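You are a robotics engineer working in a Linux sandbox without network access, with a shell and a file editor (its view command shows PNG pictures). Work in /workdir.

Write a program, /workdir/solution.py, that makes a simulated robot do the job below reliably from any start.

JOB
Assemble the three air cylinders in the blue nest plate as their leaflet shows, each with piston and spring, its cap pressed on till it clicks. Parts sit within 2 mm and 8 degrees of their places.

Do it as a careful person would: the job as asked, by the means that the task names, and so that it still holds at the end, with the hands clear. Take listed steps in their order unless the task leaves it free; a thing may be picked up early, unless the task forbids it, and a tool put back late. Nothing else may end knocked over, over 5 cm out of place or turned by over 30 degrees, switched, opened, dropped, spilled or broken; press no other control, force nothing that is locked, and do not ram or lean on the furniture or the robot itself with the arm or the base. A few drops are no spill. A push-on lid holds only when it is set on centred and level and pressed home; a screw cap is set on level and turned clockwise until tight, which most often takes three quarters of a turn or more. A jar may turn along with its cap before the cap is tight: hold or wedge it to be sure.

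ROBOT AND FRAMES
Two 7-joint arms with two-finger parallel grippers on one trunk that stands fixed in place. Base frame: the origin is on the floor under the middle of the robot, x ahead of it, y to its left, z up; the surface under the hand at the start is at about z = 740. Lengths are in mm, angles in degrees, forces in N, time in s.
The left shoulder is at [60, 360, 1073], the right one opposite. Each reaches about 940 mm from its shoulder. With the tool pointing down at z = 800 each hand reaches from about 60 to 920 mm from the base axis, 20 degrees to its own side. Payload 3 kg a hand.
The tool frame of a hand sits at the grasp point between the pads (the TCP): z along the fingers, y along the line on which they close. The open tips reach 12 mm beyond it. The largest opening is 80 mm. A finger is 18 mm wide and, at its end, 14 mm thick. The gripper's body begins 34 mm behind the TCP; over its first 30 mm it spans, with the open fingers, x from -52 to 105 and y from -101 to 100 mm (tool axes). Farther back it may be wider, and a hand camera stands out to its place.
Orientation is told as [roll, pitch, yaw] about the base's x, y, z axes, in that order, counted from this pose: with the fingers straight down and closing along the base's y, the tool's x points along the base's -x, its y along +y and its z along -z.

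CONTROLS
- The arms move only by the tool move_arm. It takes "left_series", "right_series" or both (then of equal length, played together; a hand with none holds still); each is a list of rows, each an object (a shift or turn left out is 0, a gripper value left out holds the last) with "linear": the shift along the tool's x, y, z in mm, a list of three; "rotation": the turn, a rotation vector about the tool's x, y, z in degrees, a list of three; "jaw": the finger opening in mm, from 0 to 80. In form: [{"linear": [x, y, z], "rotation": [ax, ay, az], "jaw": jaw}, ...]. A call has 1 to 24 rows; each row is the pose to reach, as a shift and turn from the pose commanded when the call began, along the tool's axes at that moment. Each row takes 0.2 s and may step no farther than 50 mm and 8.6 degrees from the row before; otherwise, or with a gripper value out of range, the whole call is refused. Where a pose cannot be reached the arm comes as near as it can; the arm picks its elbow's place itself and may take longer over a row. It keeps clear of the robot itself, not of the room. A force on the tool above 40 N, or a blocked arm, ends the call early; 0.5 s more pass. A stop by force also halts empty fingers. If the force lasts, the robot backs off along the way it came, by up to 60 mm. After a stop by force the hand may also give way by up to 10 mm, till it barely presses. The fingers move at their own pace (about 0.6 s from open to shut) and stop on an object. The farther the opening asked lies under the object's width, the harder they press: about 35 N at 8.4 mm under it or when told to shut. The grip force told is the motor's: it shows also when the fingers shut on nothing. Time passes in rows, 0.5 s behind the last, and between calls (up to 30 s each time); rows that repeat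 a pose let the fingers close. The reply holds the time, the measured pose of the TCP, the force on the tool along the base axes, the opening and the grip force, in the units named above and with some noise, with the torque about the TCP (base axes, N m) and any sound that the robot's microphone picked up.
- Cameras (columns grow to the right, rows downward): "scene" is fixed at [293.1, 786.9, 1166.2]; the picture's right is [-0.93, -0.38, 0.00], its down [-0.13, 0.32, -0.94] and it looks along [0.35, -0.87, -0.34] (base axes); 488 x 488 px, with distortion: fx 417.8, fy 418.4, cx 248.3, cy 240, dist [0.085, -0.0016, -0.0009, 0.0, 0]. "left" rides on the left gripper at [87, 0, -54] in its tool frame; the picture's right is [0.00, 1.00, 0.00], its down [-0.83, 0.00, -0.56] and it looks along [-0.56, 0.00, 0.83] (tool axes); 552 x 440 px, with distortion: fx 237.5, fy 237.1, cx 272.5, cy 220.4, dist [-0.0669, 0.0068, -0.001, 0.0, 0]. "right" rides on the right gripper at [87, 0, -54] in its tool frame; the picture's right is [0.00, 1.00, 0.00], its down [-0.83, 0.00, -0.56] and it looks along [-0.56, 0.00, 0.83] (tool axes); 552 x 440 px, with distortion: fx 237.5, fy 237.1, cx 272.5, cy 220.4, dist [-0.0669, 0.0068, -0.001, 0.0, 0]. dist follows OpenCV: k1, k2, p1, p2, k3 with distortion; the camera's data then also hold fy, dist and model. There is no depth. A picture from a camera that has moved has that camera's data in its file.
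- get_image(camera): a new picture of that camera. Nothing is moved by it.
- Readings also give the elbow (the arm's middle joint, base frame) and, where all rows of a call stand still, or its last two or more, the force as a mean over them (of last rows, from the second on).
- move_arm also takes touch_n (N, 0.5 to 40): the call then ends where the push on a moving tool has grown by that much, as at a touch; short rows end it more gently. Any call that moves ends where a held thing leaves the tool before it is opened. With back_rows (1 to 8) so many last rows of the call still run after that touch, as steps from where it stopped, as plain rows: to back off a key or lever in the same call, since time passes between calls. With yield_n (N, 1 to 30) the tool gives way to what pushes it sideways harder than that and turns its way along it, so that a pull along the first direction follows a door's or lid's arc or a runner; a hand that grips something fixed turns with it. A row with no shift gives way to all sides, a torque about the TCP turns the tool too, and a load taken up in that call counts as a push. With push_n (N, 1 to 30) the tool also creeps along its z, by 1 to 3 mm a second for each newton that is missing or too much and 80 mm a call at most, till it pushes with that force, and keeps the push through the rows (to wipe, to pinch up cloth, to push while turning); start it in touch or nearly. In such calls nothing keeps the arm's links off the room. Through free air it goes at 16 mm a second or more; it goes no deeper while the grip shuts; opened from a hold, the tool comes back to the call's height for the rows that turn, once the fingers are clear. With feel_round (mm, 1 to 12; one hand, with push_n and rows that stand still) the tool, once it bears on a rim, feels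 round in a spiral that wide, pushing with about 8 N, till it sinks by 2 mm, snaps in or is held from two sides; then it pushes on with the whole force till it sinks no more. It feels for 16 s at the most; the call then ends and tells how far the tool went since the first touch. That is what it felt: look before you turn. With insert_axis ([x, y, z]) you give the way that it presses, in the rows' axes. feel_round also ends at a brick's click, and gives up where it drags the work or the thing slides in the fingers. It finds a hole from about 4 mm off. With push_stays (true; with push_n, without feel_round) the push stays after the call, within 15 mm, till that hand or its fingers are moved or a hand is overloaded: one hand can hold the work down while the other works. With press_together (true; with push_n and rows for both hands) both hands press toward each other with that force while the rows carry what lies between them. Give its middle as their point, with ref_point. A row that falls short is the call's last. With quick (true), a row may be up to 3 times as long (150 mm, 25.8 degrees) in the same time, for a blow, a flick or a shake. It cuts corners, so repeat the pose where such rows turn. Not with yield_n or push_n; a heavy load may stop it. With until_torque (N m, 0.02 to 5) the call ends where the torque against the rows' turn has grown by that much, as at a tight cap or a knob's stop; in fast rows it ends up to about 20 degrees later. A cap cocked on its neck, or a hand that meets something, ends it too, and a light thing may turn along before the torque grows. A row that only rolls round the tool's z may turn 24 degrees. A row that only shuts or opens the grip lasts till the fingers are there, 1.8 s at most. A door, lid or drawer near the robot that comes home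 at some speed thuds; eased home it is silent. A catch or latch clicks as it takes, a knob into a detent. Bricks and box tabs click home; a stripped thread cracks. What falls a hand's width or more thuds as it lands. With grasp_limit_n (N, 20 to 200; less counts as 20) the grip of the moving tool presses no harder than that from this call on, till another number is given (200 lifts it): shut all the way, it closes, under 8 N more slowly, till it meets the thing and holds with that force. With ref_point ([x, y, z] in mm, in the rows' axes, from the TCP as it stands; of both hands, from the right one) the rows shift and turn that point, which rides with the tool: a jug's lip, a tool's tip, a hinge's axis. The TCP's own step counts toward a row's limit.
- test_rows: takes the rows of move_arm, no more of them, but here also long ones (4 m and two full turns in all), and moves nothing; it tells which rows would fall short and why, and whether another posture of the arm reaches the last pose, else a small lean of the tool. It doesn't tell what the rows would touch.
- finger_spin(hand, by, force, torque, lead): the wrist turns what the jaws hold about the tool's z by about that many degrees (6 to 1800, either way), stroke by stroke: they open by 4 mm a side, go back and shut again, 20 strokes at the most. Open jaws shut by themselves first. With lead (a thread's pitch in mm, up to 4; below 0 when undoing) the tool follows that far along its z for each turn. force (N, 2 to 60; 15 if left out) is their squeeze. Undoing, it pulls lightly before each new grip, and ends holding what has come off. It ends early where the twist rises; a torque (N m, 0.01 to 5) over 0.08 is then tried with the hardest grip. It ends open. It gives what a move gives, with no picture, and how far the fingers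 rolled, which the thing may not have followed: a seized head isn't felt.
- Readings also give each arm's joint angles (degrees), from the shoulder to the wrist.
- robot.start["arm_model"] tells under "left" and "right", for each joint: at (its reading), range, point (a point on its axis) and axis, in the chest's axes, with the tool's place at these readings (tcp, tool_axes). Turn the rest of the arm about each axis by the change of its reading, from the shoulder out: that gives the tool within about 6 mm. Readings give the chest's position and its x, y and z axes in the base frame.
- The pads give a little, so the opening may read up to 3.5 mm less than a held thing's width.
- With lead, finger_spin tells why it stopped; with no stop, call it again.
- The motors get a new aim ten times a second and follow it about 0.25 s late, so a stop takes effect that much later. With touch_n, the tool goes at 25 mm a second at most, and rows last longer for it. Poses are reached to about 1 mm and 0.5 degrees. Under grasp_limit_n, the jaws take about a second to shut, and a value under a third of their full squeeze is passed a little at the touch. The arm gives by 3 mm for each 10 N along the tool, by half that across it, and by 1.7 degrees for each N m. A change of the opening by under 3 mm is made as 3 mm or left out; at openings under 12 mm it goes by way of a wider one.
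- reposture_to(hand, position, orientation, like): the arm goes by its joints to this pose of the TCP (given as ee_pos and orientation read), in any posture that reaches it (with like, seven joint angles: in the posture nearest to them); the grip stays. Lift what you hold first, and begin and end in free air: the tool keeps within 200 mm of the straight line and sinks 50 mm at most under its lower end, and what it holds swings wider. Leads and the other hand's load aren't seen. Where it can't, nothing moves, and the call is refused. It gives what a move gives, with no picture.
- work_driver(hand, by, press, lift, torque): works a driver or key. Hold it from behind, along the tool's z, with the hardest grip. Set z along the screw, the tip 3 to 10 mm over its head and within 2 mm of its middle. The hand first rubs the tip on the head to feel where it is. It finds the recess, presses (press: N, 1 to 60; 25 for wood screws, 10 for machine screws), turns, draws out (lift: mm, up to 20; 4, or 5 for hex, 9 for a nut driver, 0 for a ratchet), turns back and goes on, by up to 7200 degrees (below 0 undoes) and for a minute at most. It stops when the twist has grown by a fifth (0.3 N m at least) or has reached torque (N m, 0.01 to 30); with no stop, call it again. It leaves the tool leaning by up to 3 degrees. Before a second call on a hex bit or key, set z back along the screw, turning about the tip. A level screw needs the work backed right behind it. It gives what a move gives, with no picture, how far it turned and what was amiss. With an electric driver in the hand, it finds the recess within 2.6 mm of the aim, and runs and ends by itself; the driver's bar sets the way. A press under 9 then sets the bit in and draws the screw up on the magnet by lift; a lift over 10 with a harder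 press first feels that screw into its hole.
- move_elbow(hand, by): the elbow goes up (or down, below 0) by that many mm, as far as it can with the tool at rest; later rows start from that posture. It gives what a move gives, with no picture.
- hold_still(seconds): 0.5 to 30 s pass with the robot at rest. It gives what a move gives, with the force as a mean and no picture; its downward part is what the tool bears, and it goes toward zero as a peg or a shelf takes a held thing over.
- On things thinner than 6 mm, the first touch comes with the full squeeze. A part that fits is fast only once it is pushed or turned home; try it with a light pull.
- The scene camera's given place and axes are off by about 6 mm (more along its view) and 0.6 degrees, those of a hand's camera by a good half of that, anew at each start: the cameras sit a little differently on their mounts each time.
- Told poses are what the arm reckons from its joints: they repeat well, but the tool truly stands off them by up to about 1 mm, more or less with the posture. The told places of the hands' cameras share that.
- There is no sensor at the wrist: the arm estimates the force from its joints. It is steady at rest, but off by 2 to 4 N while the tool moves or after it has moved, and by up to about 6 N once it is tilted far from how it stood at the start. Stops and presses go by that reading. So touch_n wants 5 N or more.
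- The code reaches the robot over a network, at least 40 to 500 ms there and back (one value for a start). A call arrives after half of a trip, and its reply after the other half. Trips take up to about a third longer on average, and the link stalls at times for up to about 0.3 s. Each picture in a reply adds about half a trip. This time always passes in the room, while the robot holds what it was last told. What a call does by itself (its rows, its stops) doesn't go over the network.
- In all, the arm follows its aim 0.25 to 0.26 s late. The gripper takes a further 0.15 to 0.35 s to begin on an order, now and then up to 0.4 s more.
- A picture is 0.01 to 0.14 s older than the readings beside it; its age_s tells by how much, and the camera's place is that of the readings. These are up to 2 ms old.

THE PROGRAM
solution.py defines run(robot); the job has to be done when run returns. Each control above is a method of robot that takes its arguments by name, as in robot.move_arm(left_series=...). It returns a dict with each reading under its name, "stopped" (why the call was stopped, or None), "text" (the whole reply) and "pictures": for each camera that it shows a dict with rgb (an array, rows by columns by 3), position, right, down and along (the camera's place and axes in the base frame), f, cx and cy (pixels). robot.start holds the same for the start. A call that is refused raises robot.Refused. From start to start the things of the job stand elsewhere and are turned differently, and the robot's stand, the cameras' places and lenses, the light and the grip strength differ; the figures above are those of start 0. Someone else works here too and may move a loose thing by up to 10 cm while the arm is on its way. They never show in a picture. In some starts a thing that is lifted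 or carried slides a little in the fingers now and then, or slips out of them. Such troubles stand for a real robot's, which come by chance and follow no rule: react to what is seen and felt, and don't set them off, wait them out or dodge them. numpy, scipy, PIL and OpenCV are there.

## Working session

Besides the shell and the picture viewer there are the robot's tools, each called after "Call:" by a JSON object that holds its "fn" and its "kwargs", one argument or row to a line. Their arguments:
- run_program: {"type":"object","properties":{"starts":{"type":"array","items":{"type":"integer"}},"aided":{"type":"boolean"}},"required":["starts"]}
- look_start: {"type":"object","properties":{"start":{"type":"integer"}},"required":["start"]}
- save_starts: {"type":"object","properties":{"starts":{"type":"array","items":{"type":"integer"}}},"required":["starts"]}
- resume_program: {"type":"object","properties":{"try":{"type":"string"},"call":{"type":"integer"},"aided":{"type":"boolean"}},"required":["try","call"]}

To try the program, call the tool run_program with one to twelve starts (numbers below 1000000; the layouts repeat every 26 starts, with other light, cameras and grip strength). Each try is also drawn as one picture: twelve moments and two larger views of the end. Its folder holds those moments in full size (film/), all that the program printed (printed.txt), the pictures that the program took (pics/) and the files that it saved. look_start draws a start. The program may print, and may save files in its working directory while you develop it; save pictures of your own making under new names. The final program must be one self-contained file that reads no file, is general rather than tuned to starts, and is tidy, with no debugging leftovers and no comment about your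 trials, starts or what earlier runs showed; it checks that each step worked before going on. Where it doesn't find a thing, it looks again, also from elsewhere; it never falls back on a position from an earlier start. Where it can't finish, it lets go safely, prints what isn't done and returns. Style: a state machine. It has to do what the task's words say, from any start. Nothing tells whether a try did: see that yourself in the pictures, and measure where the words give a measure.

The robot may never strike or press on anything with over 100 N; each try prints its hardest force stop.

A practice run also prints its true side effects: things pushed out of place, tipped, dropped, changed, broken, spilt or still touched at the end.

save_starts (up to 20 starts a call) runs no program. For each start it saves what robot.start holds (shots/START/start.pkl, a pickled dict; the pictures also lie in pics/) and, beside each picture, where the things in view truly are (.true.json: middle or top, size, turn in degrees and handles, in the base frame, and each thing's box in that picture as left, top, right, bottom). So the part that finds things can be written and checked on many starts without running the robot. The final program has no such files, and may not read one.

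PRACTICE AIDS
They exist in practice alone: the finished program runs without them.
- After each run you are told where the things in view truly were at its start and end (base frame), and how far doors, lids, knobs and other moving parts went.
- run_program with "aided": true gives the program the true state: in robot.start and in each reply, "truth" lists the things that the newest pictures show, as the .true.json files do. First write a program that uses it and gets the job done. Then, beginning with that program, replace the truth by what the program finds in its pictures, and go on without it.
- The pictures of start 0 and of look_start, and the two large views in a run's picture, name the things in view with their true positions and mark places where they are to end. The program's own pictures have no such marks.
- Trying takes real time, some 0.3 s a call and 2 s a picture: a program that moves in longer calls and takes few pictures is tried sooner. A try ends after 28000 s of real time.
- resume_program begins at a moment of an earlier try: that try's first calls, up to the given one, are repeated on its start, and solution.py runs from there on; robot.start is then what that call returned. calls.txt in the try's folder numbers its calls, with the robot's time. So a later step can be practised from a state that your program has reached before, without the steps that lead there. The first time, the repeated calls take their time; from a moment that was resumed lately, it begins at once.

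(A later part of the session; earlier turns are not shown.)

View /tmp/a.png

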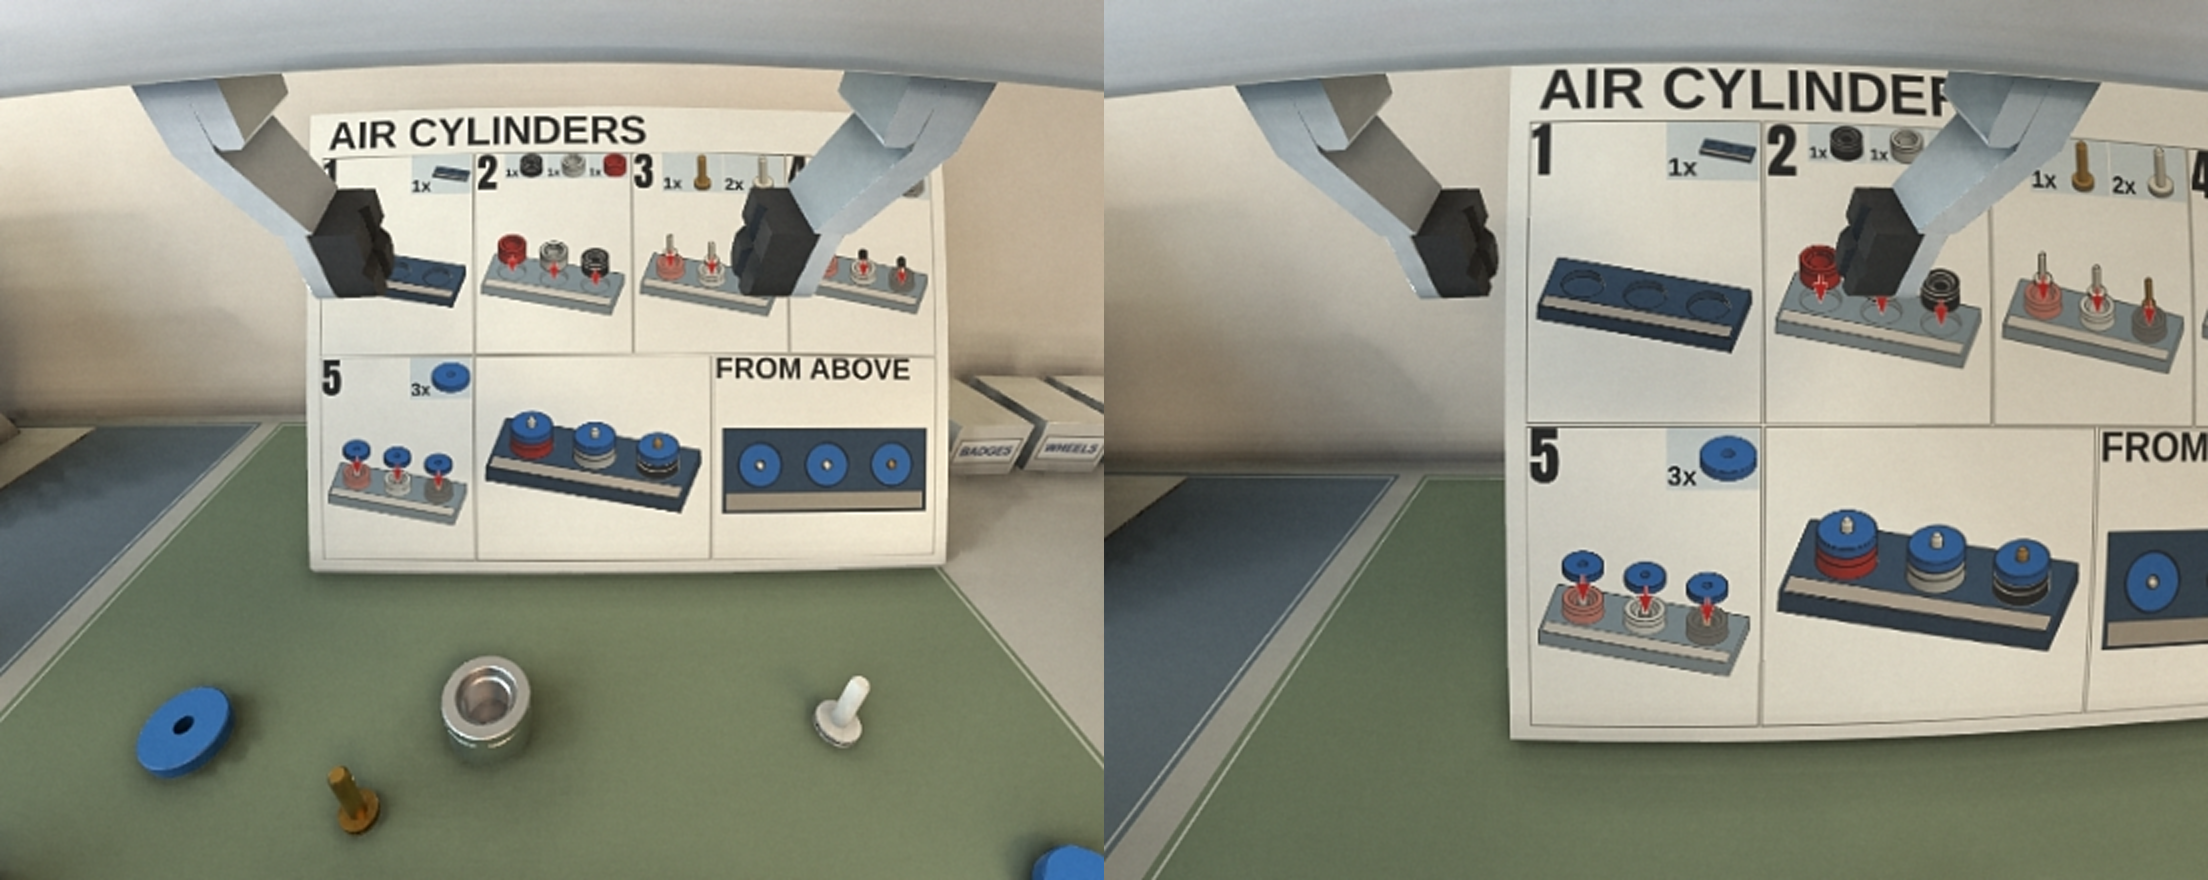

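View /tmp/b.png

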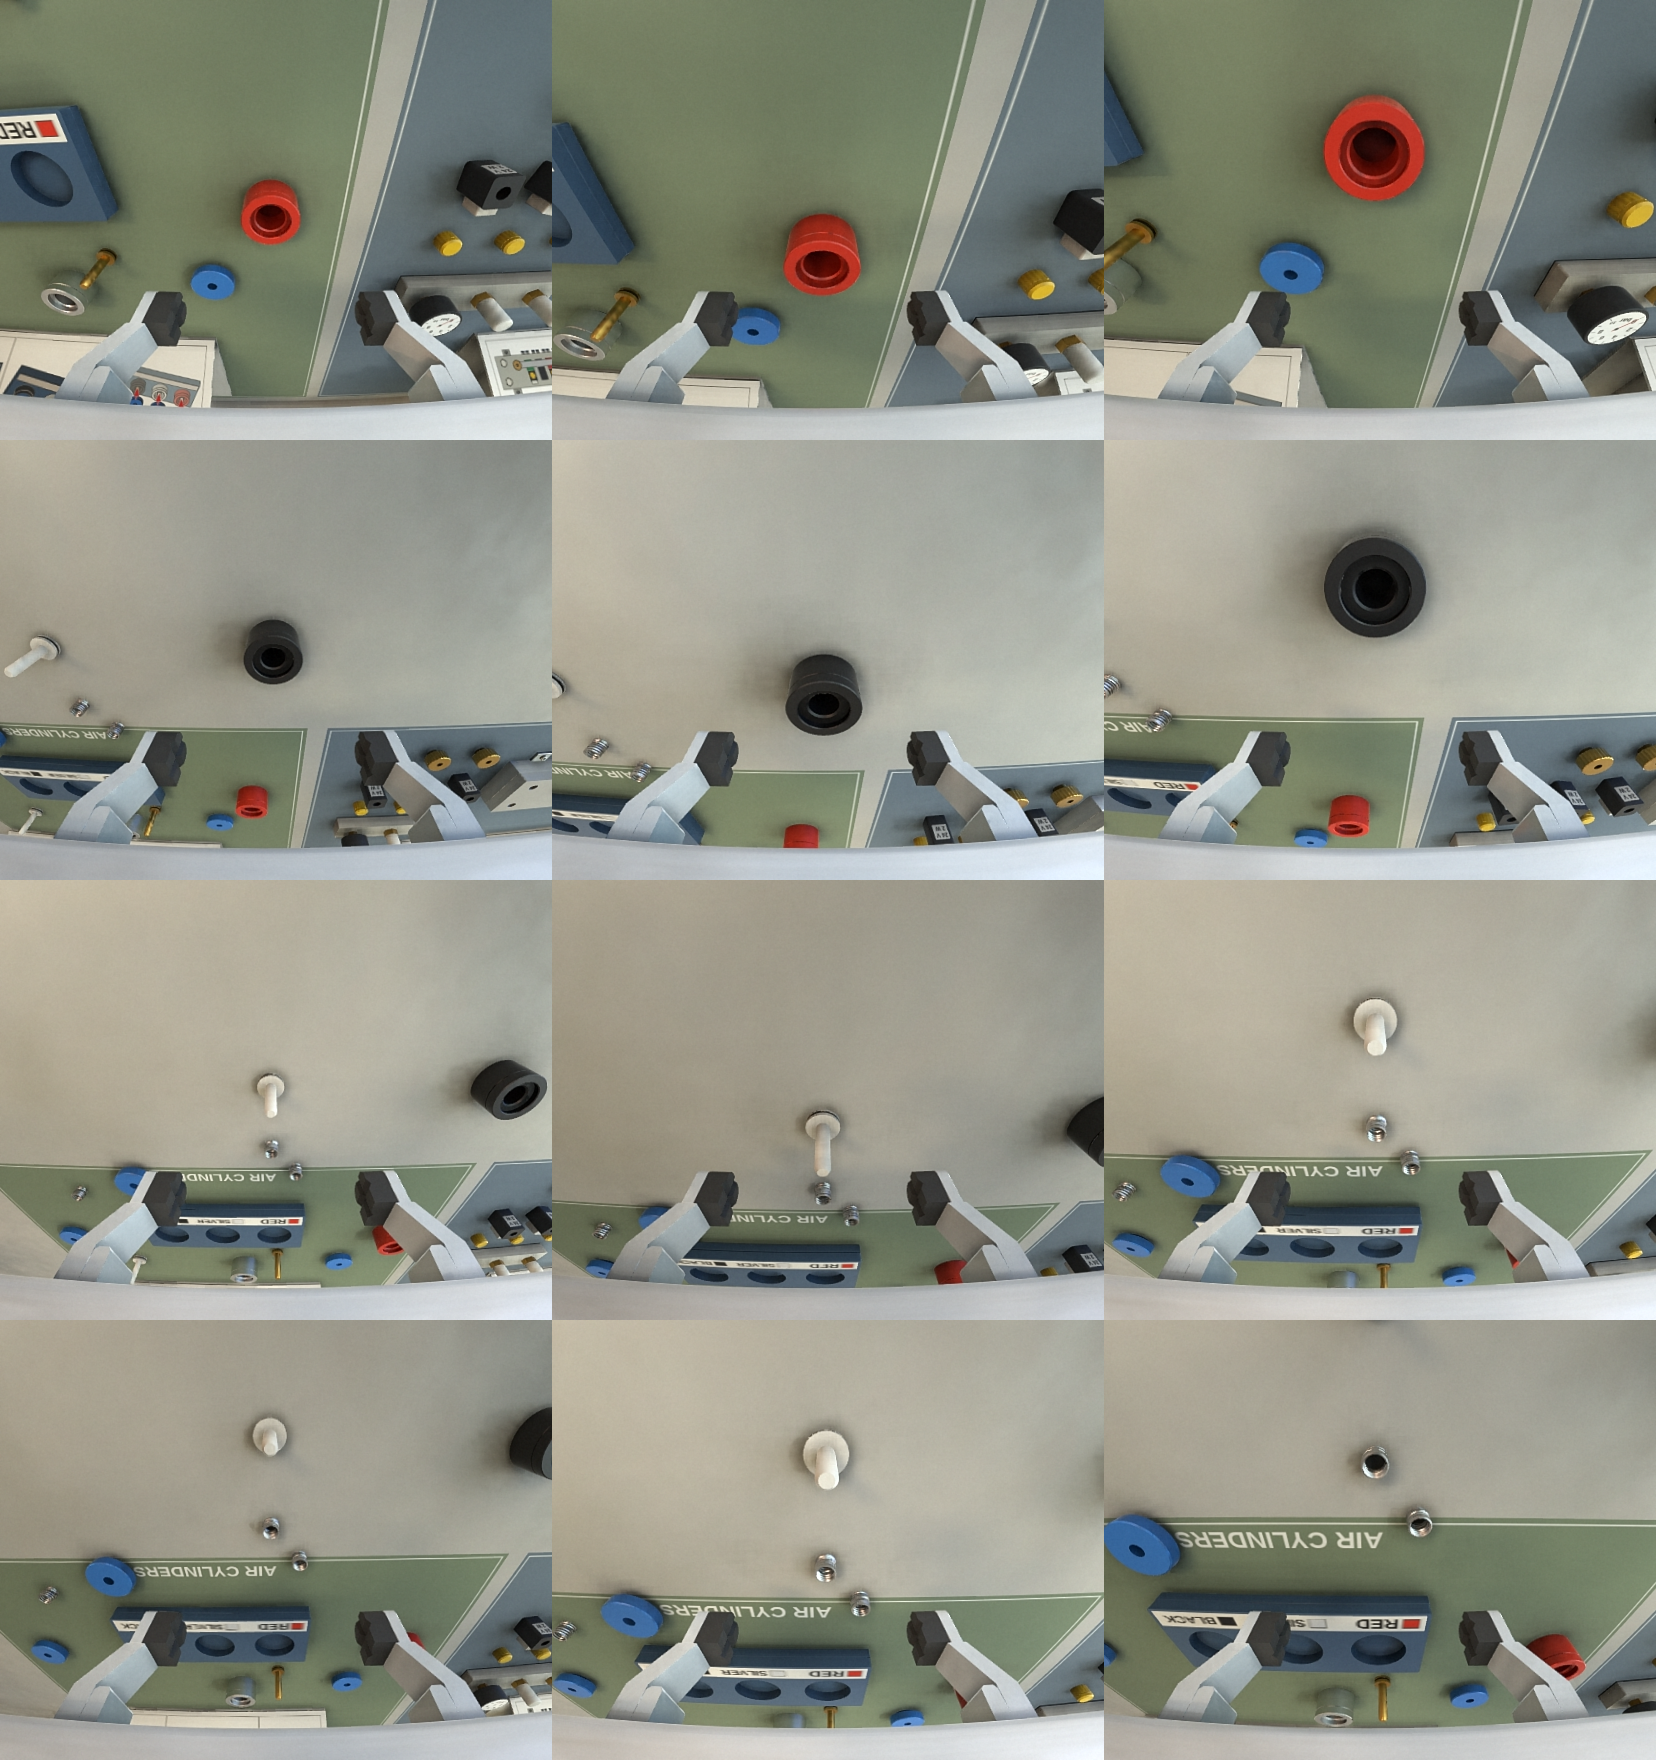

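View /tmp/c.png

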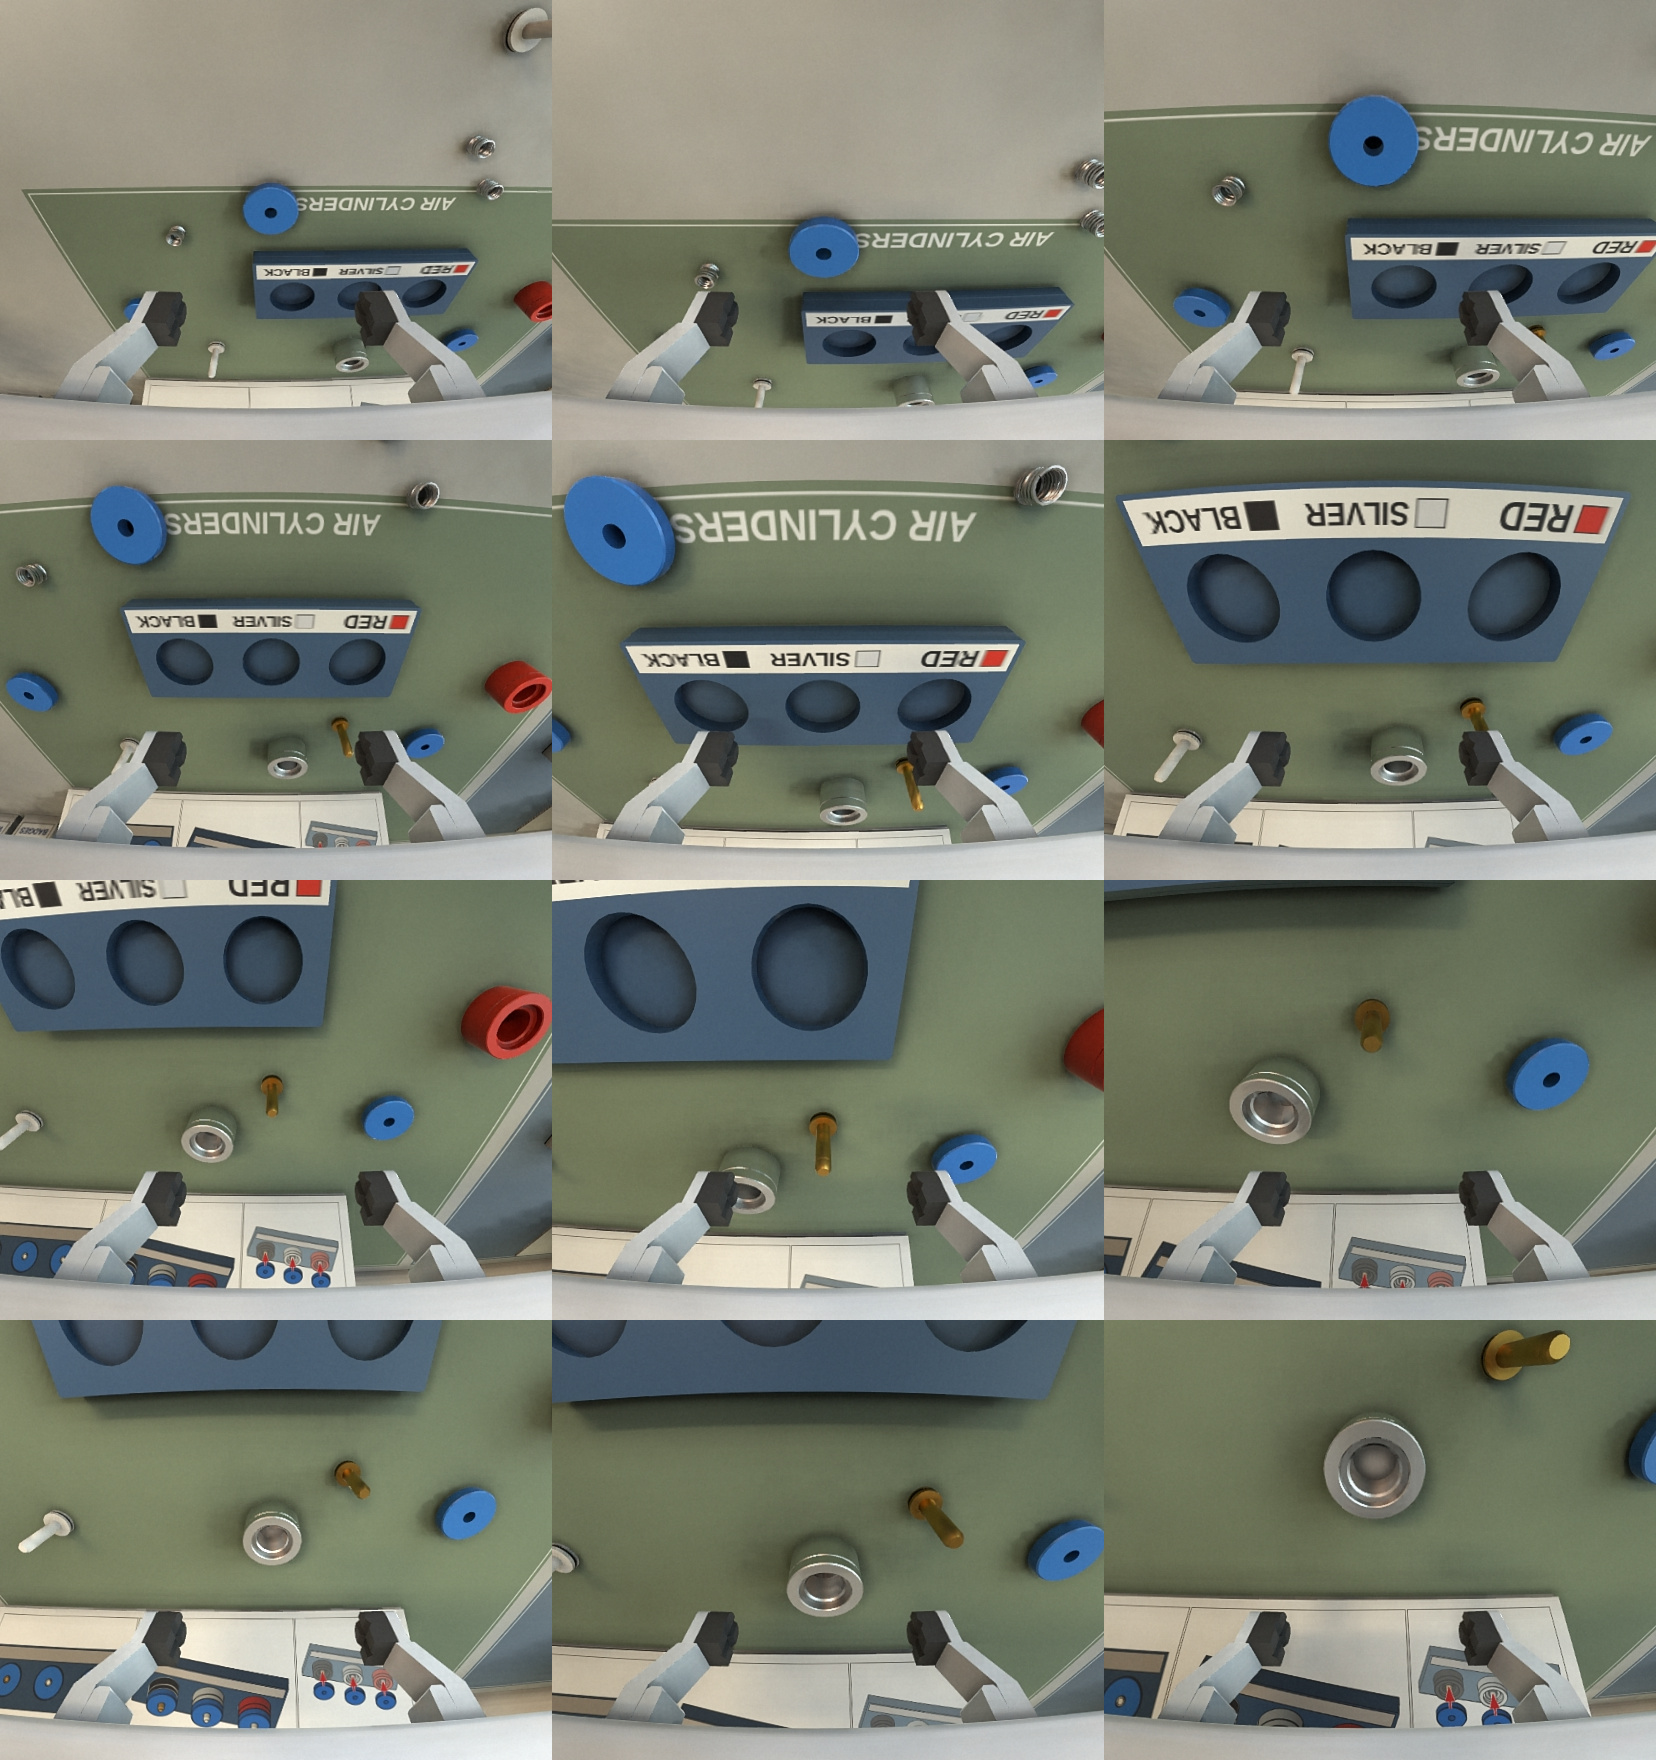

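```bash
cd /workdir; cat > dev/base.py <<'E'
import numpy as np, time, pickle
from scipy.spatial.transform import Rotation as Rot
R0=np.diag([-1.,1.,-1.])
def ori(o): return Rot.from_euler('xyz',o,degrees=True).as_matrix()@R0
class B:
    def __init__(s,robot):
        s.r=robot; s.last=dict(robot.start); s.log=[]
        s.cmd={h:s.pose(h) for h in ('left','right')}
    def pose(s,h): return np.array(s.last[h+'_ee_pos'],float), ori(s.last[h+'_orientation'])
    def show(s,h,rep,tag=''):
        p,R=s.pose(h)
        e=Rot.from_matrix(R@s.cmd[h][1].T).as_rotvec(degrees=True)
        extra=[l for l in rep['text'].split('\n') if not l.startswith(('left','right','chest','time'))]
        print(tag,h[0],p,'err',(p-s.cmd[h][0]).round(2),e.round(1),'F',rep[h+'_ft_force'],'w',rep[h+'_grip_width'],rep[h+'_grip_force'],'t',rep['time'],rep['stopped'] or '',extra or '')
    def go(s,h,p,o=(0,0,0),jaw=None,step=40,hold=0,tag='',**kw):
        R=ori(o); p=np.array(p,float)
        while True:
            p0,Rc=s.cmd[h]
            d=Rc.T@(p-p0); w=Rot.from_matrix(Rc.T@R).as_rotvec(degrees=True)
            n=int(max(1,np.ceil(np.linalg.norm(d)/step),np.ceil(np.linalg.norm(w)/8)))
            m=min(n,24-hold)
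            rows=[dict(linear=(d*(i+1)/n).tolist(),rotation=(w*(i+1)/n).tolist()) for i in range(m)]
            rows+= [dict(rows[-1]) for _ in range(hold)]
            if jaw is not None:
                for r in rows: r['jaw']=jaw
            rep=s.r.move_arm(**{h+'_series':rows},**kw); s.last.update(rep)
            s.cmd[h]=(p0+Rc@d*m/n, Rc@Rot.from_rotvec(w*m/n,degrees=True).as_matrix())
            s.show(h,rep,tag)
            if rep['stopped'] or 'push_n' in kw: s.cmd[h]=s.pose(h)
            if m==n or rep['stopped']: return rep
    def jaw(s,h,w,**kw):
        rep=s.r.move_arm(**{h+'_series':[dict(jaw=w)]},**kw); s.last.update(rep); s.show(h,rep,'jaw'); return rep
    def snap(s,h,tag):
        rep=s.r.get_image(camera=h)
        s.last.update(rep)
        s.log.append(dict(tag=tag,hand=h,pic=rep['pictures'][h],pos=s.last.get(h+'_ee_pos'),ori=s.last.get(h+'_orientation'),width=s.last.get(h+'_grip_width'),truth=rep.get('truth'),all={k:v for k,v in s.last.items() if k.startswith(('left','right'))}))
        return rep
    def save(s): pickle.dump(s.log,open('log.pkl','wb'))
E
cat dev/base.py > solution.py; cat >> solution.py <<'E'
def run(robot):
    b=B(robot)
    h='left'
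    b.go('right',[450,-300,1000])
    for p in [[578,190,830],[578,190,830],[578,190,830],[578,190,810],[578.3,190,810],[578.6,190,810],[579,190,810],[579,190.5,810],[579,191,810],[579,191,805],[579,191,800]]:
        b.go(h,p)
    b.go(h,[579,191,800],hold=5,tag='hold')
    b.go(h,[579,191,810],hold=5,tag='hold')
    b.go(h,[579,191,800],step=1,tag='slow')
    for i in range(2):
        rep=robot.hold_still(seconds=1); b.last.update(rep); b.show(h,rep,'still')
    # calibration views
    for yaw in [0,45,90,0,-45,-90]:
        for z in [800,850]:
            b.go(h,[578,190,z],(0,0,yaw),hold=2); b.snap(h,'cal')
    for o in [(0,25,0),(0,-20,0),(20,0,0),(-20,0,0)]:
        b.go(h,[578,190,850],o,hold=2); b.snap(h,'cal')
    b.go(h,[578,190,850])
    for w in [80,60,40,20,0]:
        b.jaw(h,w); b.snap(h,'jaw')
    b.jaw(h,70)
    # right camera looks sideways
    b.go('right',[480,-60,900],(0,0,90))
    b.go('right',[480,40,900],(0,0,90))
    b.go('right',[480,40,900],(55,0,90)) if False else None
    b.save()
E
```

```text
(no output)
```

Call:
{"fn": "run_program", "kwargs": {
  "starts": [5],
  "aided": true
}}

```text
start 5: the program ran to its end; ended at 67 s after 63 calls; force stops 0; side effects: none; picture: runs/005_start5/film.png
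truly, at the start (base frame, mm): blue nest plate middle [578.0, 190.0, 749.0], turned -90.0 degrees; red cylinder housing middle [612.0, 404.0, 752.0], turned -70.0 degrees; white piston middle [384.0, 249.0, 759.0], turned 123.0 degrees; return spring middle [521.0, 33.0, 746.0], turned 128.0 degrees; silver cylinder housing middle [705.0, 206.0, 752.0], turned -88.0 degrees; white piston middle [700.0, 40.0, 759.0], turned 10.0 degrees; return spring middle [480.0, 273.0, 746.0], turned -117.0 degrees; black cylinder housing middle [383.0, 430.0, 752.0], turned 151.0 degrees; small brass piston middle [665.0, 257.0, 759.0], turned -38.0 degrees; return spring middle [448.0, 249.0, 746.0], turned 99.0 degrees; blue end cap middle [496.0, 109.0, 746.0], turned -138.0 degrees; blue end cap middle [693.0, 350.0, 746.0], turned -88.0 degrees; blue end cap middle [623.0, -25.0, 746.0], turned -126.0 degrees; solenoid coil middle [592.0, 555.0, 754.0], turned -85.0 degrees
truly, at the end (base frame, mm): blue nest plate middle [594.0, 111.0, 749.0], turned -87.0 degrees; red cylinder housing middle [612.0, 404.0, 752.0], turned -70.0 degrees; white piston middle [384.0, 249.0, 759.0], turned 123.0 degrees; return spring middle [521.0, 33.0, 746.0], turned 128.0 degrees; silver cylinder housing middle [705.0, 206.0, 752.0], turned -88.0 degrees; white piston middle [700.0, 40.0, 759.0], turned 10.0 degrees; return spring middle [480.0, 273.0, 746.0], turned -117.0 degrees; black cylinder housing middle [383.0, 430.0, 752.0], turned 151.0 degrees; small brass piston middle [665.0, 257.0, 759.0], turned -38.0 degrees; return spring middle [448.0, 249.0, 746.0], turned 99.0 degrees; blue end cap middle [496.0, 109.0, 746.0], turned -138.0 degrees; blue end cap middle [693.0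, 350.0, 746.0], turned -88.0 degrees; blue end cap middle [623.0, -25.0, 746.0], turned -126.0 degrees; air cylinder leaflet middle [896.0, 126.0, 873.0], turned -90.0 degrees; solenoid coil middle [592.0, 555.0, 754.0], turned -85.0 degrees; yellow coil cap middle [648.0, 555.0, 747.0], turned 90.0 degrees
0 t 21.6  
 l [578.2 190.5 800.1] err [0.2 0.5 0.1] [0. 0. 0.] F [2.1, 0.9, 1.4] w 80.0 0.0 t 22.7  
 l [578.  190.  849.9] err [ 0.   0.  -0.1] [0. 0. 0.] F [1.0, -0.2, -1.1] w 80.0 0.0 t 24.2  
 l [577.9 190.2 799.8] err [-0.1  0.2 -0.2] [ 0.1 -0.1 -0. ] F [-0.3, 0.4, 0.7] w 80.0 0.1 t 26.4  
 l [578.6 189.9 850.1] err [ 0.6 -0.1  0.1] [ 0.1 -0.1 -0. ] F [-0.2, 1.4, -0.2] w 80.0 0.0 t 27.8  
 l [578.  190.  799.5] err [ 0.   0.  -0.5] [0.  0.2 0. ] F [1.3, -1.3, 0.6] w 80.0 0.0 t 30.1  
 l [578.6 190.2 849.9] err [ 0.6  0.2 -0.1] [0.  0.2 0. ] F [0.8, 0.3, -1.3] w 80.0 0.1 t 31.5  
 l [577.9 189.6 800. ] err [-0.1 -0.4  0. ] [ 0.   0.  -0.1] F [-0.3, 1.4, 0.8] w 80.0 0.1 t 34.9  
 l [577.9 189.8 850. ] err [-0.1 -0.2  0. ] [ 0.   0.  -0.1] F [-0.1, 0.2, 0.6] w 80.0 0.0 t 36.4  
 l [578.  190.1 799.9] err [ 0.   0.1 -0.1] [-0.1 -0.1  0. ] F [1.2, -0.1, 2.3] w 80.0 0.1 t 38.6  
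 l [578.2 190.1 849.6] err [ 0.2  0.1 -0.4] [-0.1 -0.   0.1] F [0.2, 0.5, -1.1] w 80.0 0.0 t 40.1  
 l [578.5 189.7 800. ] err [ 0.5 -0.3  0. ] [-0.   0.1  0.2] F [0.4, 0.1, 0.8] w 80.0 0.0 t 42.3  
 l [578.1 189.6 849.8] err [ 0.1 -0.4 -0.2] [-0.   0.1  0.2] F [0.3, 1.7, 0.1] w 80.0 0.1 t 43.7  
 l [578.  190.3 850.1] err [0.  0.3 0.1] [-0.1 -0.2 -0.1] F [1.0, -0.2, -1.4] w 80.0 0.1 t 47.1  
 l [578.3 189.9 850.3] err [ 0.3 -0.1  0.3] [ 0.   0.1 -0.2] F [1.4, 1.5, -1.0] w 80.0 0.0 t 49.4  
 l [578.2 190.3 849.9] err [ 0.2  0.3 -0.1] [-0.1 -0.1 -0.2] F [0.7, 1.9, -0.2] w 80.0 0.1 t 51.4  
 l [578.  190.1 850. ] err [0.  0.1 0. ] [ 0.1 -0.1  0. ] F [1.9, -0.6, -0.7] w 80.0 0.1 t 53.6  
 l [578.4 189.8 849.9] err [ 0.4 -0.2 -0.1] [-0.1  0.2  0.2] F [0.8, 1.8, -0.3] w 80.0 0.1 t 54.8  
jaw l [578.3 189.8 850. ] err [ 0.3 -0.2  0. ] [-0.2  0.1  0.2] F [0.8, 1.4, -0.5] w 80.0 0.0 t 55.6  
jaw l [578.3 189.9 850.1] err [ 0.3 -0.1  0.1] [-0.2  0.1  0.2] F [0.7, 1.3, -0.4] w 60.1 0.0 t 56.8  
jaw l [578.3 189.9 850.1] err [ 0.3 -0.1  0.1] [-0.2  0.1  0.2] F [0.9, 1.5, -0.5] w 40.0 0.1 t 58.0  
jaw l [578.3 189.8 850.1] err [ 0.3 -0.2  0.1] [-0.2  0.1  0.2] F [0.8, 1.3, -0.4] w 20.1 0.0 t 59.3  
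jaw l [578.3 189.9 850.1] err [ 0.3 -0.1  0.1] [-0.2  0.1  0.2] F [0.9, 1.3, -0.5] w 0.0 20.7 t 60.5  
jaw l [578.3 189.9 850.1] err [ 0.3 -0.1  0.1] [-0.2  0.1  0.2] F [0.8, 1.3, -0.6] w 70.1 0.1 t 61.9  
 r [480.4 -60.  900.3] err [0.4 0.  0.3] [-0.1 -0.2  0.2] F [1.0, -1.4, 0.5] w 80.0 0.1 t 65.6  
 r [479.8  40.2 900.6] err [-0.2  0.2  0.6] [-0.3 -0.2  0.2] F [0.2, 0.2, -0.4] w 80.0 0.0 t 66.8
```

```bash
cd /workdir; head -18 runs/005_start5/printed.txt; python3 - <<'E'
import pickle,cv2,numpy as np
L=pickle.load(open('runs/005_start5/log.pkl','rb'))
ims=[cv2.resize(l['pic']['rgb'],None,fx=.6,fy=.6,interpolation=cv2.INTER_AREA) for l in L]
ims+= [ims[0]*0]*(25-len(ims))
cv2.imwrite('/tmp/a.png',np.vstack([np.hstack(ims[i*5:i*5+5]) for i in range(5)])[...,::-1])
for l in L:
    from scipy.spatial.transform import Rotation as Rot
    R=Rot.from_euler('xyz',l['ori'],degrees=True).as_matrix()@np.diag([-1.,1,-1])
    p=l['pic']
    C=np.array([p['right'],p['down'],p['along']]).T
    print((R.T@(p['position']-np.array(l['pos']))).round(2), Rot.from_matrix(R.T@C).as_rotvec(degrees=True).round(2),p['age_s'])
E
```

```text
 r [ 450.2 -298.8 1000.3] err [0.2 1.2 0.3] [0. 0. 0.] F [-0.3, 0.5, 0.7] w 80.0 0.0 t 2.7  
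 l [577.6 189.8 830.1] err [-0.4 -0.2  0.1] [ 0.1  0.2 -0. ] F [-0.1, 0.7, -0.1] w 80.0 0.0 t 4.9  
 l [577.9 190.  830.1] err [-0.1  0.   0.1] [0. 0. 0.] F [-0.4, 0.2, -0.8] w 80.0 0.1 t 5.6  
 l [577.9 190.  830. ] err [-0.1  0.   0. ] [0. 0. 0.] F [-0.4, 0.2, -0.9] w 80.0 0.0 t 6.4  
 l [578.2 189.8 810.1] err [ 0.2 -0.2  0.1] [0. 0. 0.] F [0.2, -0.4, -0.3] w 80.0 0.0 t 7.1  
 l [578.1 189.9 810. ] err [-0.2 -0.1  0. ] [0. 0. 0.] F [0.6, -0.9, -0.4] w 80.0 0.0 t 7.9  
 l [578.1 189.9 810. ] err [-0.5 -0.1  0. ] [0. 0. 0.] F [0.7, -0.8, -0.1] w 80.0 0.0 t 8.6  
 l [579.2 190.4 809.9] err [ 0.2  0.4 -0.1] [0. 0. 0.] F [0.7, -0.5, -0.4] w 80.0 0.1 t 9.4  
 l [578.8 190.7 809.8] err [-0.2  0.2 -0.2] [0. 0. 0.] F [0.4, -1.2, -1.5] w 80.0 0.1 t 10.2  
 l [578.9 190.7 810. ] err [-0.1 -0.3  0. ] [0. 0. 0.] F [0.4, -1.3, -1.5] w 80.0 0.1 t 10.9  
 l [579.3 190.8 805. ] err [ 0.3 -0.2  0. ] [0. 0. 0.] F [0.8, 1.7, 0.9] w 80.0 0.0 t 11.7  
 l [578.8 190.5 799.9] err [-0.2 -0.5 -0.1] [0. 0. 0.] F [1.4, 0.0, 0.9] w 80.0 0.1 t 12.4  
hold l [578.7 190.5 799.9] err [-0.3 -0.5 -0.1] [0. 0. 0.] F [1.3, 0.0, 0.9] w 80.0 0.1 t 14.2  
hold l [579.3 190.9 809.9] err [ 0.3 -0.1 -0.1] [0. 0. 0.] F [0.7, 0.5, -1.4] w 80.0 0.1 t 15.9  
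slow l [578.9 191.  799.8] err [-0.1  0.  -0.2] [0. 0. 0.] F [1.4, 1.2, 0.3] w 80.0 0.0 t 18.5  
still l [578.9 191.  800. ] err [-0.1  0.   0. ] [0. 0. 0.] F [1.5, 1.1, 0.3] w 80.0 0.0 t 20.0  
still l [578.9 191.  799.9] err [-0.1  0.  -0.1] [0. 0. 0.] F [1.4, 1.1, 0.4] w 80.0 0.0 t 21.6  
 l [578.2 190.5 800.1] err [0.2 0.5 0.1] [0. 0. 0.] F [2.1, 0.9, 1.4] w 80.0 0.0 t 22.7  
[ 86.5   0.6 -52.1] [-26.86 -26.77  87.02] 0.037
[ 86.6   0.4 -52.2] [-26.84 -26.77  87.  ] 0.044
[ 86.09   0.42 -52.2 ] [-26.78 -26.82  87.06] 0.041
[ 86.44   0.64 -52.  ] [-26.77 -26.82  87.09] 0.037
[ 8.60e+01  8.00e-02 -5.22e+01] [-26.78 -26.85  87.04] 0.021
[ 86.2    0.48 -51.9 ] [-26.76 -26.86  87.06] 0.028
[ 86.6    0.55 -52.  ] [-26.78 -26.8   87.06] 0.024
[ 86.6    0.65 -51.8 ] [-26.82 -26.8   87.03] 0.021
[ 86.95   0.35 -52.35] [-26.77 -26.79  87.02] 0.018
[ 86.95   0.27 -52.15] [-26.82 -26.75  87.11] 0.025
[ 87.3   -0.09 -52.2 ] [-26.86 -26.77  87.08] 0.032
[ 87.2   -0.19 -52.3 ] [-26.86 -26.76  87.07] 0.028
[ 85.99   0.91 -52.36] [-26.78 -26.85  87.05] 0.035
[ 87.33   0.55 -52.25] [-26.84 -26.74  87.06] 0.015
[ 86.65   0.11 -52.02] [-26.82 -26.84  87.03] 0.035
[ 86.91   0.96 -52.3 ] [-26.82 -26.84  87.06] 0.032
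[ 86.69   0.42 -52.05] [-26.76 -26.78  87.04] 0.022
[ 86.59   0.42 -51.95] [-26.76 -26.78  87.04] 0.042
[ 86.59   0.32 -51.95] [-26.76 -26.78  87.04] 0.039
[ 86.59   0.42 -51.95] [-26.76 -26.78  87.04] 0.046
[ 86.59   0.32 -51.95] [-26.76 -26.78  87.04] 0.019
```

View /tmp/a.png

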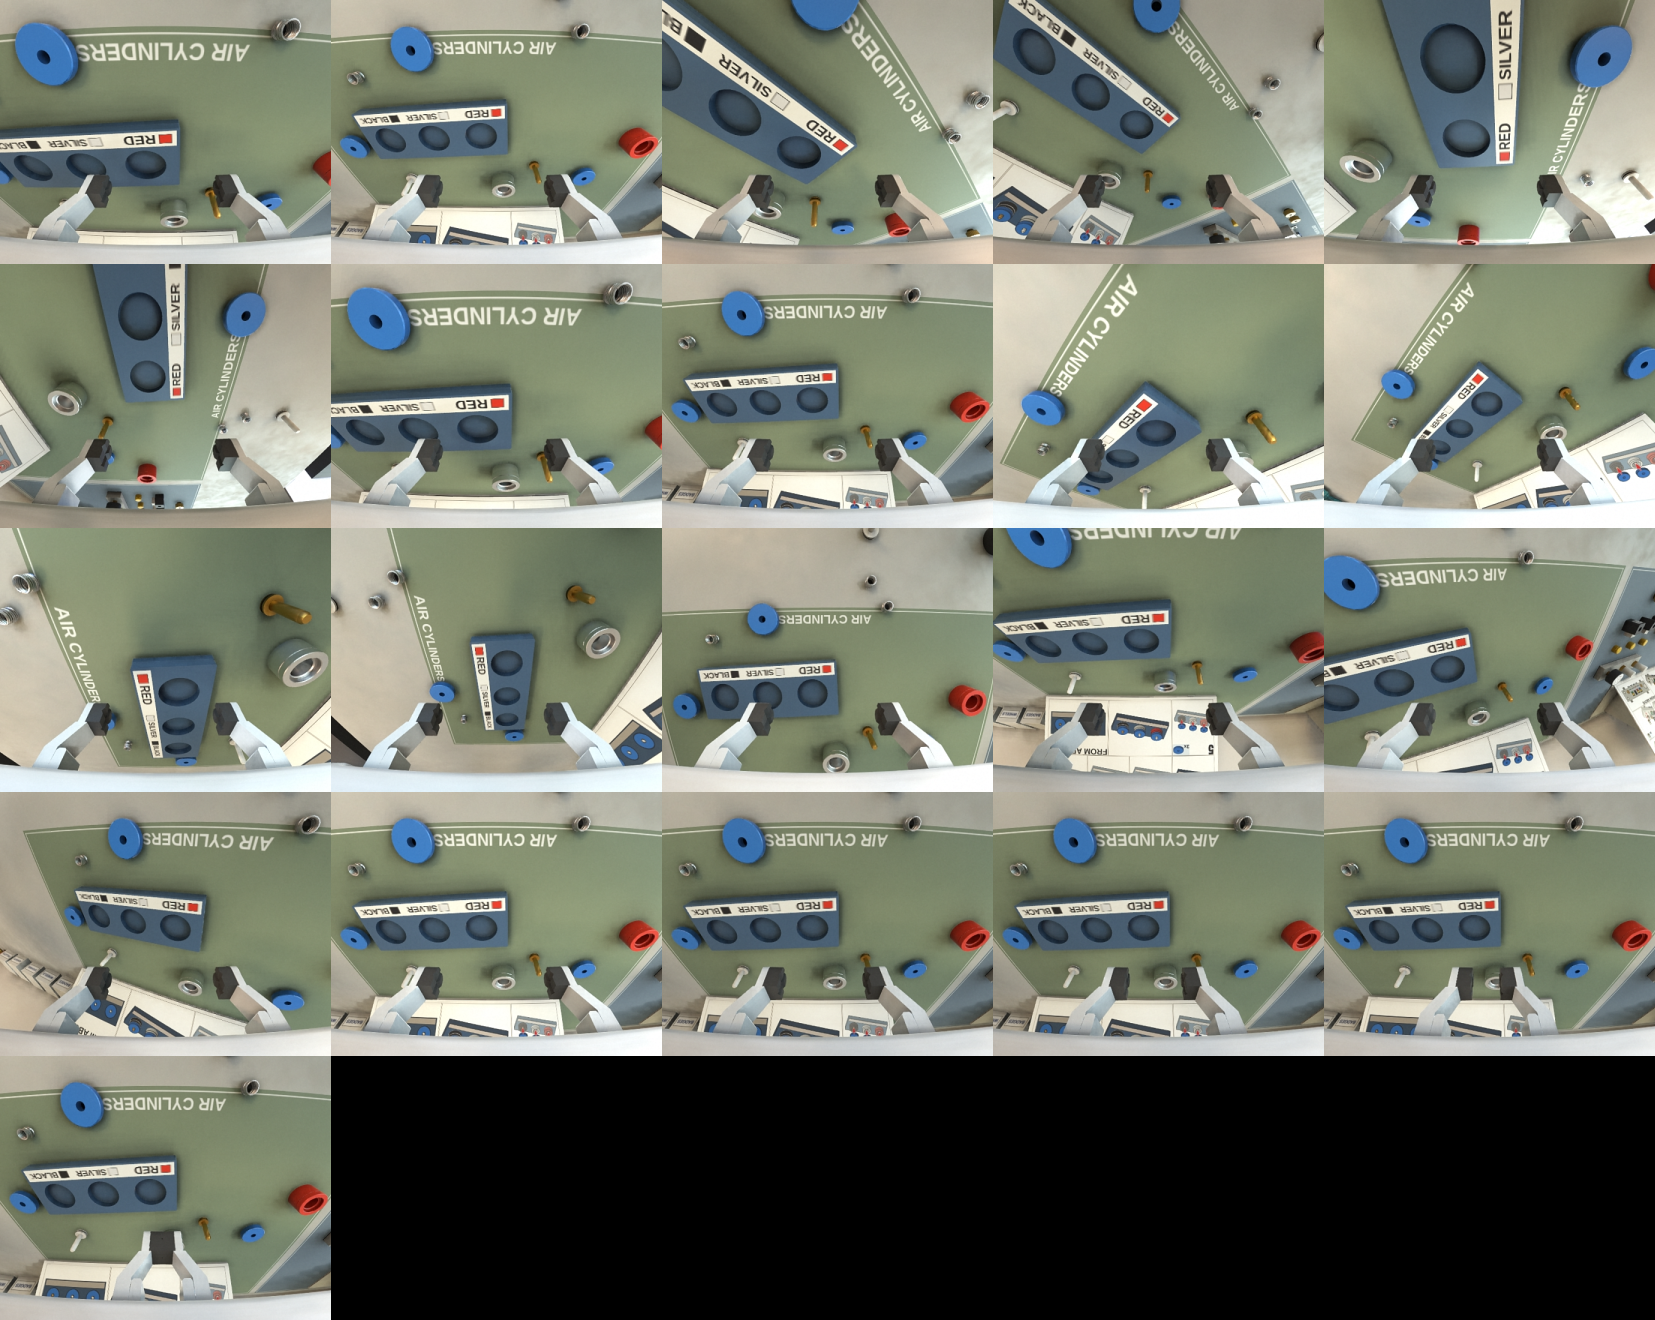

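```bash
cd /workdir; cat > dev/cam.py <<'E'
import numpy as np, cv2
from scipy.spatial.transform import Rotation as Rot
R0=np.diag([-1.,1.,-1.])
def ori(o): return Rot.from_euler('xyz',o,degrees=True).as_matrix()@R0
class Cam:
    def __init__(s,p,off=np.zeros(6)):
        s.p=p; s.rgb=p['rgb']
        C=np.array([p['right'],p['down'],p['along']]).T
        s.C0=Rot.from_matrix(C).as_matrix(); s.t0=np.array(p['position'],float)
        s.set(off)
    def set(s,off):
        s.t=s.t0+s.C0@off[:3]; s.C=s.C0@Rot.from_rotvec(off[3:],degrees=True).as_matrix()
    def proj(s,P):
        q=(np.asarray(P,float)-s.t)@s.C; x=q[...,0]/q[...,2]; y=q[...,1]/q[...,2]
        k1,k2,p1,p2,k3=s.p['dist']; r2=x*x+y*y; g=1+k1*r2+k2*r2*r2+k3*r2**3
        return np.stack([s.p['f']*(x*g+2*p1*x*y+p2*(r2+2*x*x))+s.p['cx'], s.p['fy']*(y*g+p1*(r2+2*y*y)+2*p2*x*y)+s.p['cy']],-1)
    def ray(s,uv):
        K=np.array([[s.p['f'],0,s.p['cx']],[0,s.p['fy'],s.p['cy']],[0,0,1]])
        n=cv2.undistortPointsIter(np.array(uv,float).reshape(-1,1,2),K,np.array(s.p['dist'],float),None,None,(3,30,1e-8)).reshape(-1,2)
        return np.c_[n,np.ones(len(n))]@s.C.T
    def hit(s,uv,z):
        d=s.ray(uv); return s.t+d*((z-s.t[2])/d[:,2])[:,None]
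    def ortho(s,c,z,hw,hh,res,yaw=0):
        a,b=np.meshgrid(np.arange(-hw,hw,res),np.arange(-hh,hh,res))
        cs,sn=np.cos(np.radians(yaw)),np.sin(np.radians(yaw)); b=-b
        P=np.stack([c[0]+a*cs-b*sn,c[1]+a*sn+b*cs,0*a+z],-1)
        uv=s.proj(P).astype(np.float32)
        return cv2.remap(s.rgb,uv[...,0],uv[...,1],cv2.INTER_CUBIC)
E
cat > dev/ba.py <<'E'
import sys; sys.path.insert(0,'/workdir/dev')
from cam import *
import pickle
from scipy.optimize import least_squares
L=pickle.load(open('runs/005_start5/log.pkl','rb'))[:17]
cams=[Cam(l['pic']) for l in L]
res=0.25
def tracks(c,z,hw,hh,yaw,ref,off):
    for k in cams: k.set(off)
    O=[cv2.cvtColor(k.ortho(c,z,hw,hh,res,yaw),cv2.COLOR_RGB2GRAY).astype(np.float32) for k in cams]
    pts=cv2.goodFeaturesToTrack(cv2.GaussianBlur(O[ref],(0,0),2),30,0.1,24,blockSize=15).reshape(-1,2).astype(int)
    out=[]
    w=20;S=int(sys.argv[1]) if off.any() else 40
    cs,sn=np.cos(np.radians(yaw)),np.sin(np.radians(yaw))
    for (u,v) in pts:
        if min(u,v)<w+S or u>O[0].shape[1]-w-S-1 or v>O[0].shape[0]-w-S-1: continue
        T=O[ref][v-w:v+w+1,u-w:u+w+1]; obs={}
        for i,o in enumerate(O):
            m=cv2.matchTemplate(o[v-w-S:v+w+S+1,u-w-S:u+w+S+1],T,cv2.TM_CCOEFF_NORMED)
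            _,mx,_,(a,b)=cv2.minMaxLoc(m)
            if mx<0.88 or min(a,b)==0 or max(a,b)==2*S: continue
            da=.5*(m[b,a-1]-m[b,a+1])/(m[b,a-1]-2*m[b,a]+m[b,a+1]); db=.5*(m[b-1,a]-m[b+1,a])/(m[b-1,a]-2*m[b,a]+m[b+1,a])
            A=(u+a+da-S)*res-hw; Bb=-((v+b+db-S)*res-hh)
            P=np.array([c[0]+A*cs-Bb*sn,c[1]+A*sn+Bb*cs,z]); obs[i]=(cams[i].proj(P),P)
        if len(obs)>5 and ref in obs: out.append((obs[ref][1],{i:o[0] for i,o in obs.items()},z))
    return out
def solve(T,mode):
    I=[[j for j,t in enumerate(T) if i in t[1]] for i in range(len(cams))]
    U=[np.array([T[j][1][i] for j in I[i]]).reshape(-1,2) for i in range(len(cams))]
    Z=np.array([t[2] for t in T])
    for k,l in zip(cams,L):
        if mode=='ee':
            R=ori(l['ori']); k.t0=np.array(l['pos'])+R@[86.6,0,-52.2]
        else: k.t0=np.array(l['pic']['position'])
    def f(x,split=False):
        P=np.c_[x[8:].reshape(-1,2),Z+np.where(Z>750,x[6],x[7])]; r=[]
        for i,k in enumerate(cams):
            k.set(x[:6]); r.append((k.proj(P[I[i]])-U[i]))
        return r if split else np.concatenate(r).ravel()
    x0=np.r_[np.zeros(8),np.array([t[0][:2] for t in T]).ravel()]
    s=least_squares(f,x0,loss='soft_l1',f_scale=.5)
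    print(mode,s.x[:8].round(2),'med',np.median(np.abs(s.fun)).round(3),len(T))
    print([tuple(np.median(r,0).round(1).tolist()) for r in f(s.x,True) if len(r)])
    return s.x[:6]
off=np.zeros(6)
for it in range(2):
    T=tracks((570,111),758,115,25,-87,7,off)+tracks((508,170),740,90,28,-90,7,off)
    solve(T,'ee'); off=solve(T,'cam')
np.save('/tmp/off5.npy',off)
k=cams[7]; k.set(off); print('tool-frame offset',ori(L[7]['ori']).T@(k.t-np.array(L[7]['pos'])))
cv2.imwrite('/tmp/a.png',np.vstack([cams[i].ortho((594,111),758,105,45,.125,-87) for i in (3,7)])[...,::-1])
E
python3 dev/ba.py 12
```

```text
ee [ 0.57 -0.99 -6.2  -0.06  0.31  0.15  0.53  0.51] med 0.151 49
[(-0.2, -0.2), (-0.4, 0.3), (-0.2, 0.4), (0.3, -0.3), (-0.1, -0.1), (0.1, -0.2), (0.2, 0.0), (-0.1, -0.1), (-0.3, 0.2), (0.0, 0.2), (0.1, -0.0), (-0.1, -0.0), (0.2, -0.1), (0.1, -0.2), (0.3, -0.1), (0.1, 0.1), (-0.0, 0.2)]
cam [ 0.81 -2.   -4.91 -0.12  0.21  0.27 -0.98 -0.95] med 0.147 49
[(-0.4, -0.5), (-0.1, 0.1), (-0.0, 0.1), (0.0, 0.0), (0.0, -0.1), (-0.2, 0.2), (0.1, 0.1), (-0.3, -0.0), (-0.2, -0.0), (0.1, 0.1), (0.2, 0.1), (0.1, -0.1), (0.0, -0.3), (-0.1, 0.0), (0.1, -0.1), (0.3, 0.3), (0.2, 0.2)]
ee [ 0.56 -1.01 -6.2  -0.06  0.31  0.14  0.51  0.48] med 0.15 56
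[(-0.2, -0.2), (-0.4, 0.3), (-0.2, 0.4), (0.3, -0.3), (-0.1, -0.1), (0.1, -0.2), (0.2, 0.1), (-0.1, -0.1), (-0.3, 0.2), (0.1, 0.2), (0.1, -0.0), (-0.1, -0.0), (0.2, -0.1), (0.0, -0.3), (0.3, -0.1), (0.1, 0.1), (-0.0, 0.2)]
cam [ 0.82 -1.99 -4.92 -0.12  0.21  0.27 -0.96 -0.94] med 0.145 56
[(-0.4, -0.5), (-0.1, 0.1), (-0.0, 0.1), (0.0, 0.0), (0.0, -0.1), (-0.2, 0.1), (0.2, 0.0), (-0.3, -0.1), (-0.2, -0.0), (0.1, 0.1), (0.2, 0.2), (0.1, -0.1), (0.0, -0.3), (-0.1, 0.0), (0.1, -0.0), (0.3, 0.3), (0.2, 0.2)]
tool-frame offset [ 91.00907702   1.46428755 -54.74753756]
```

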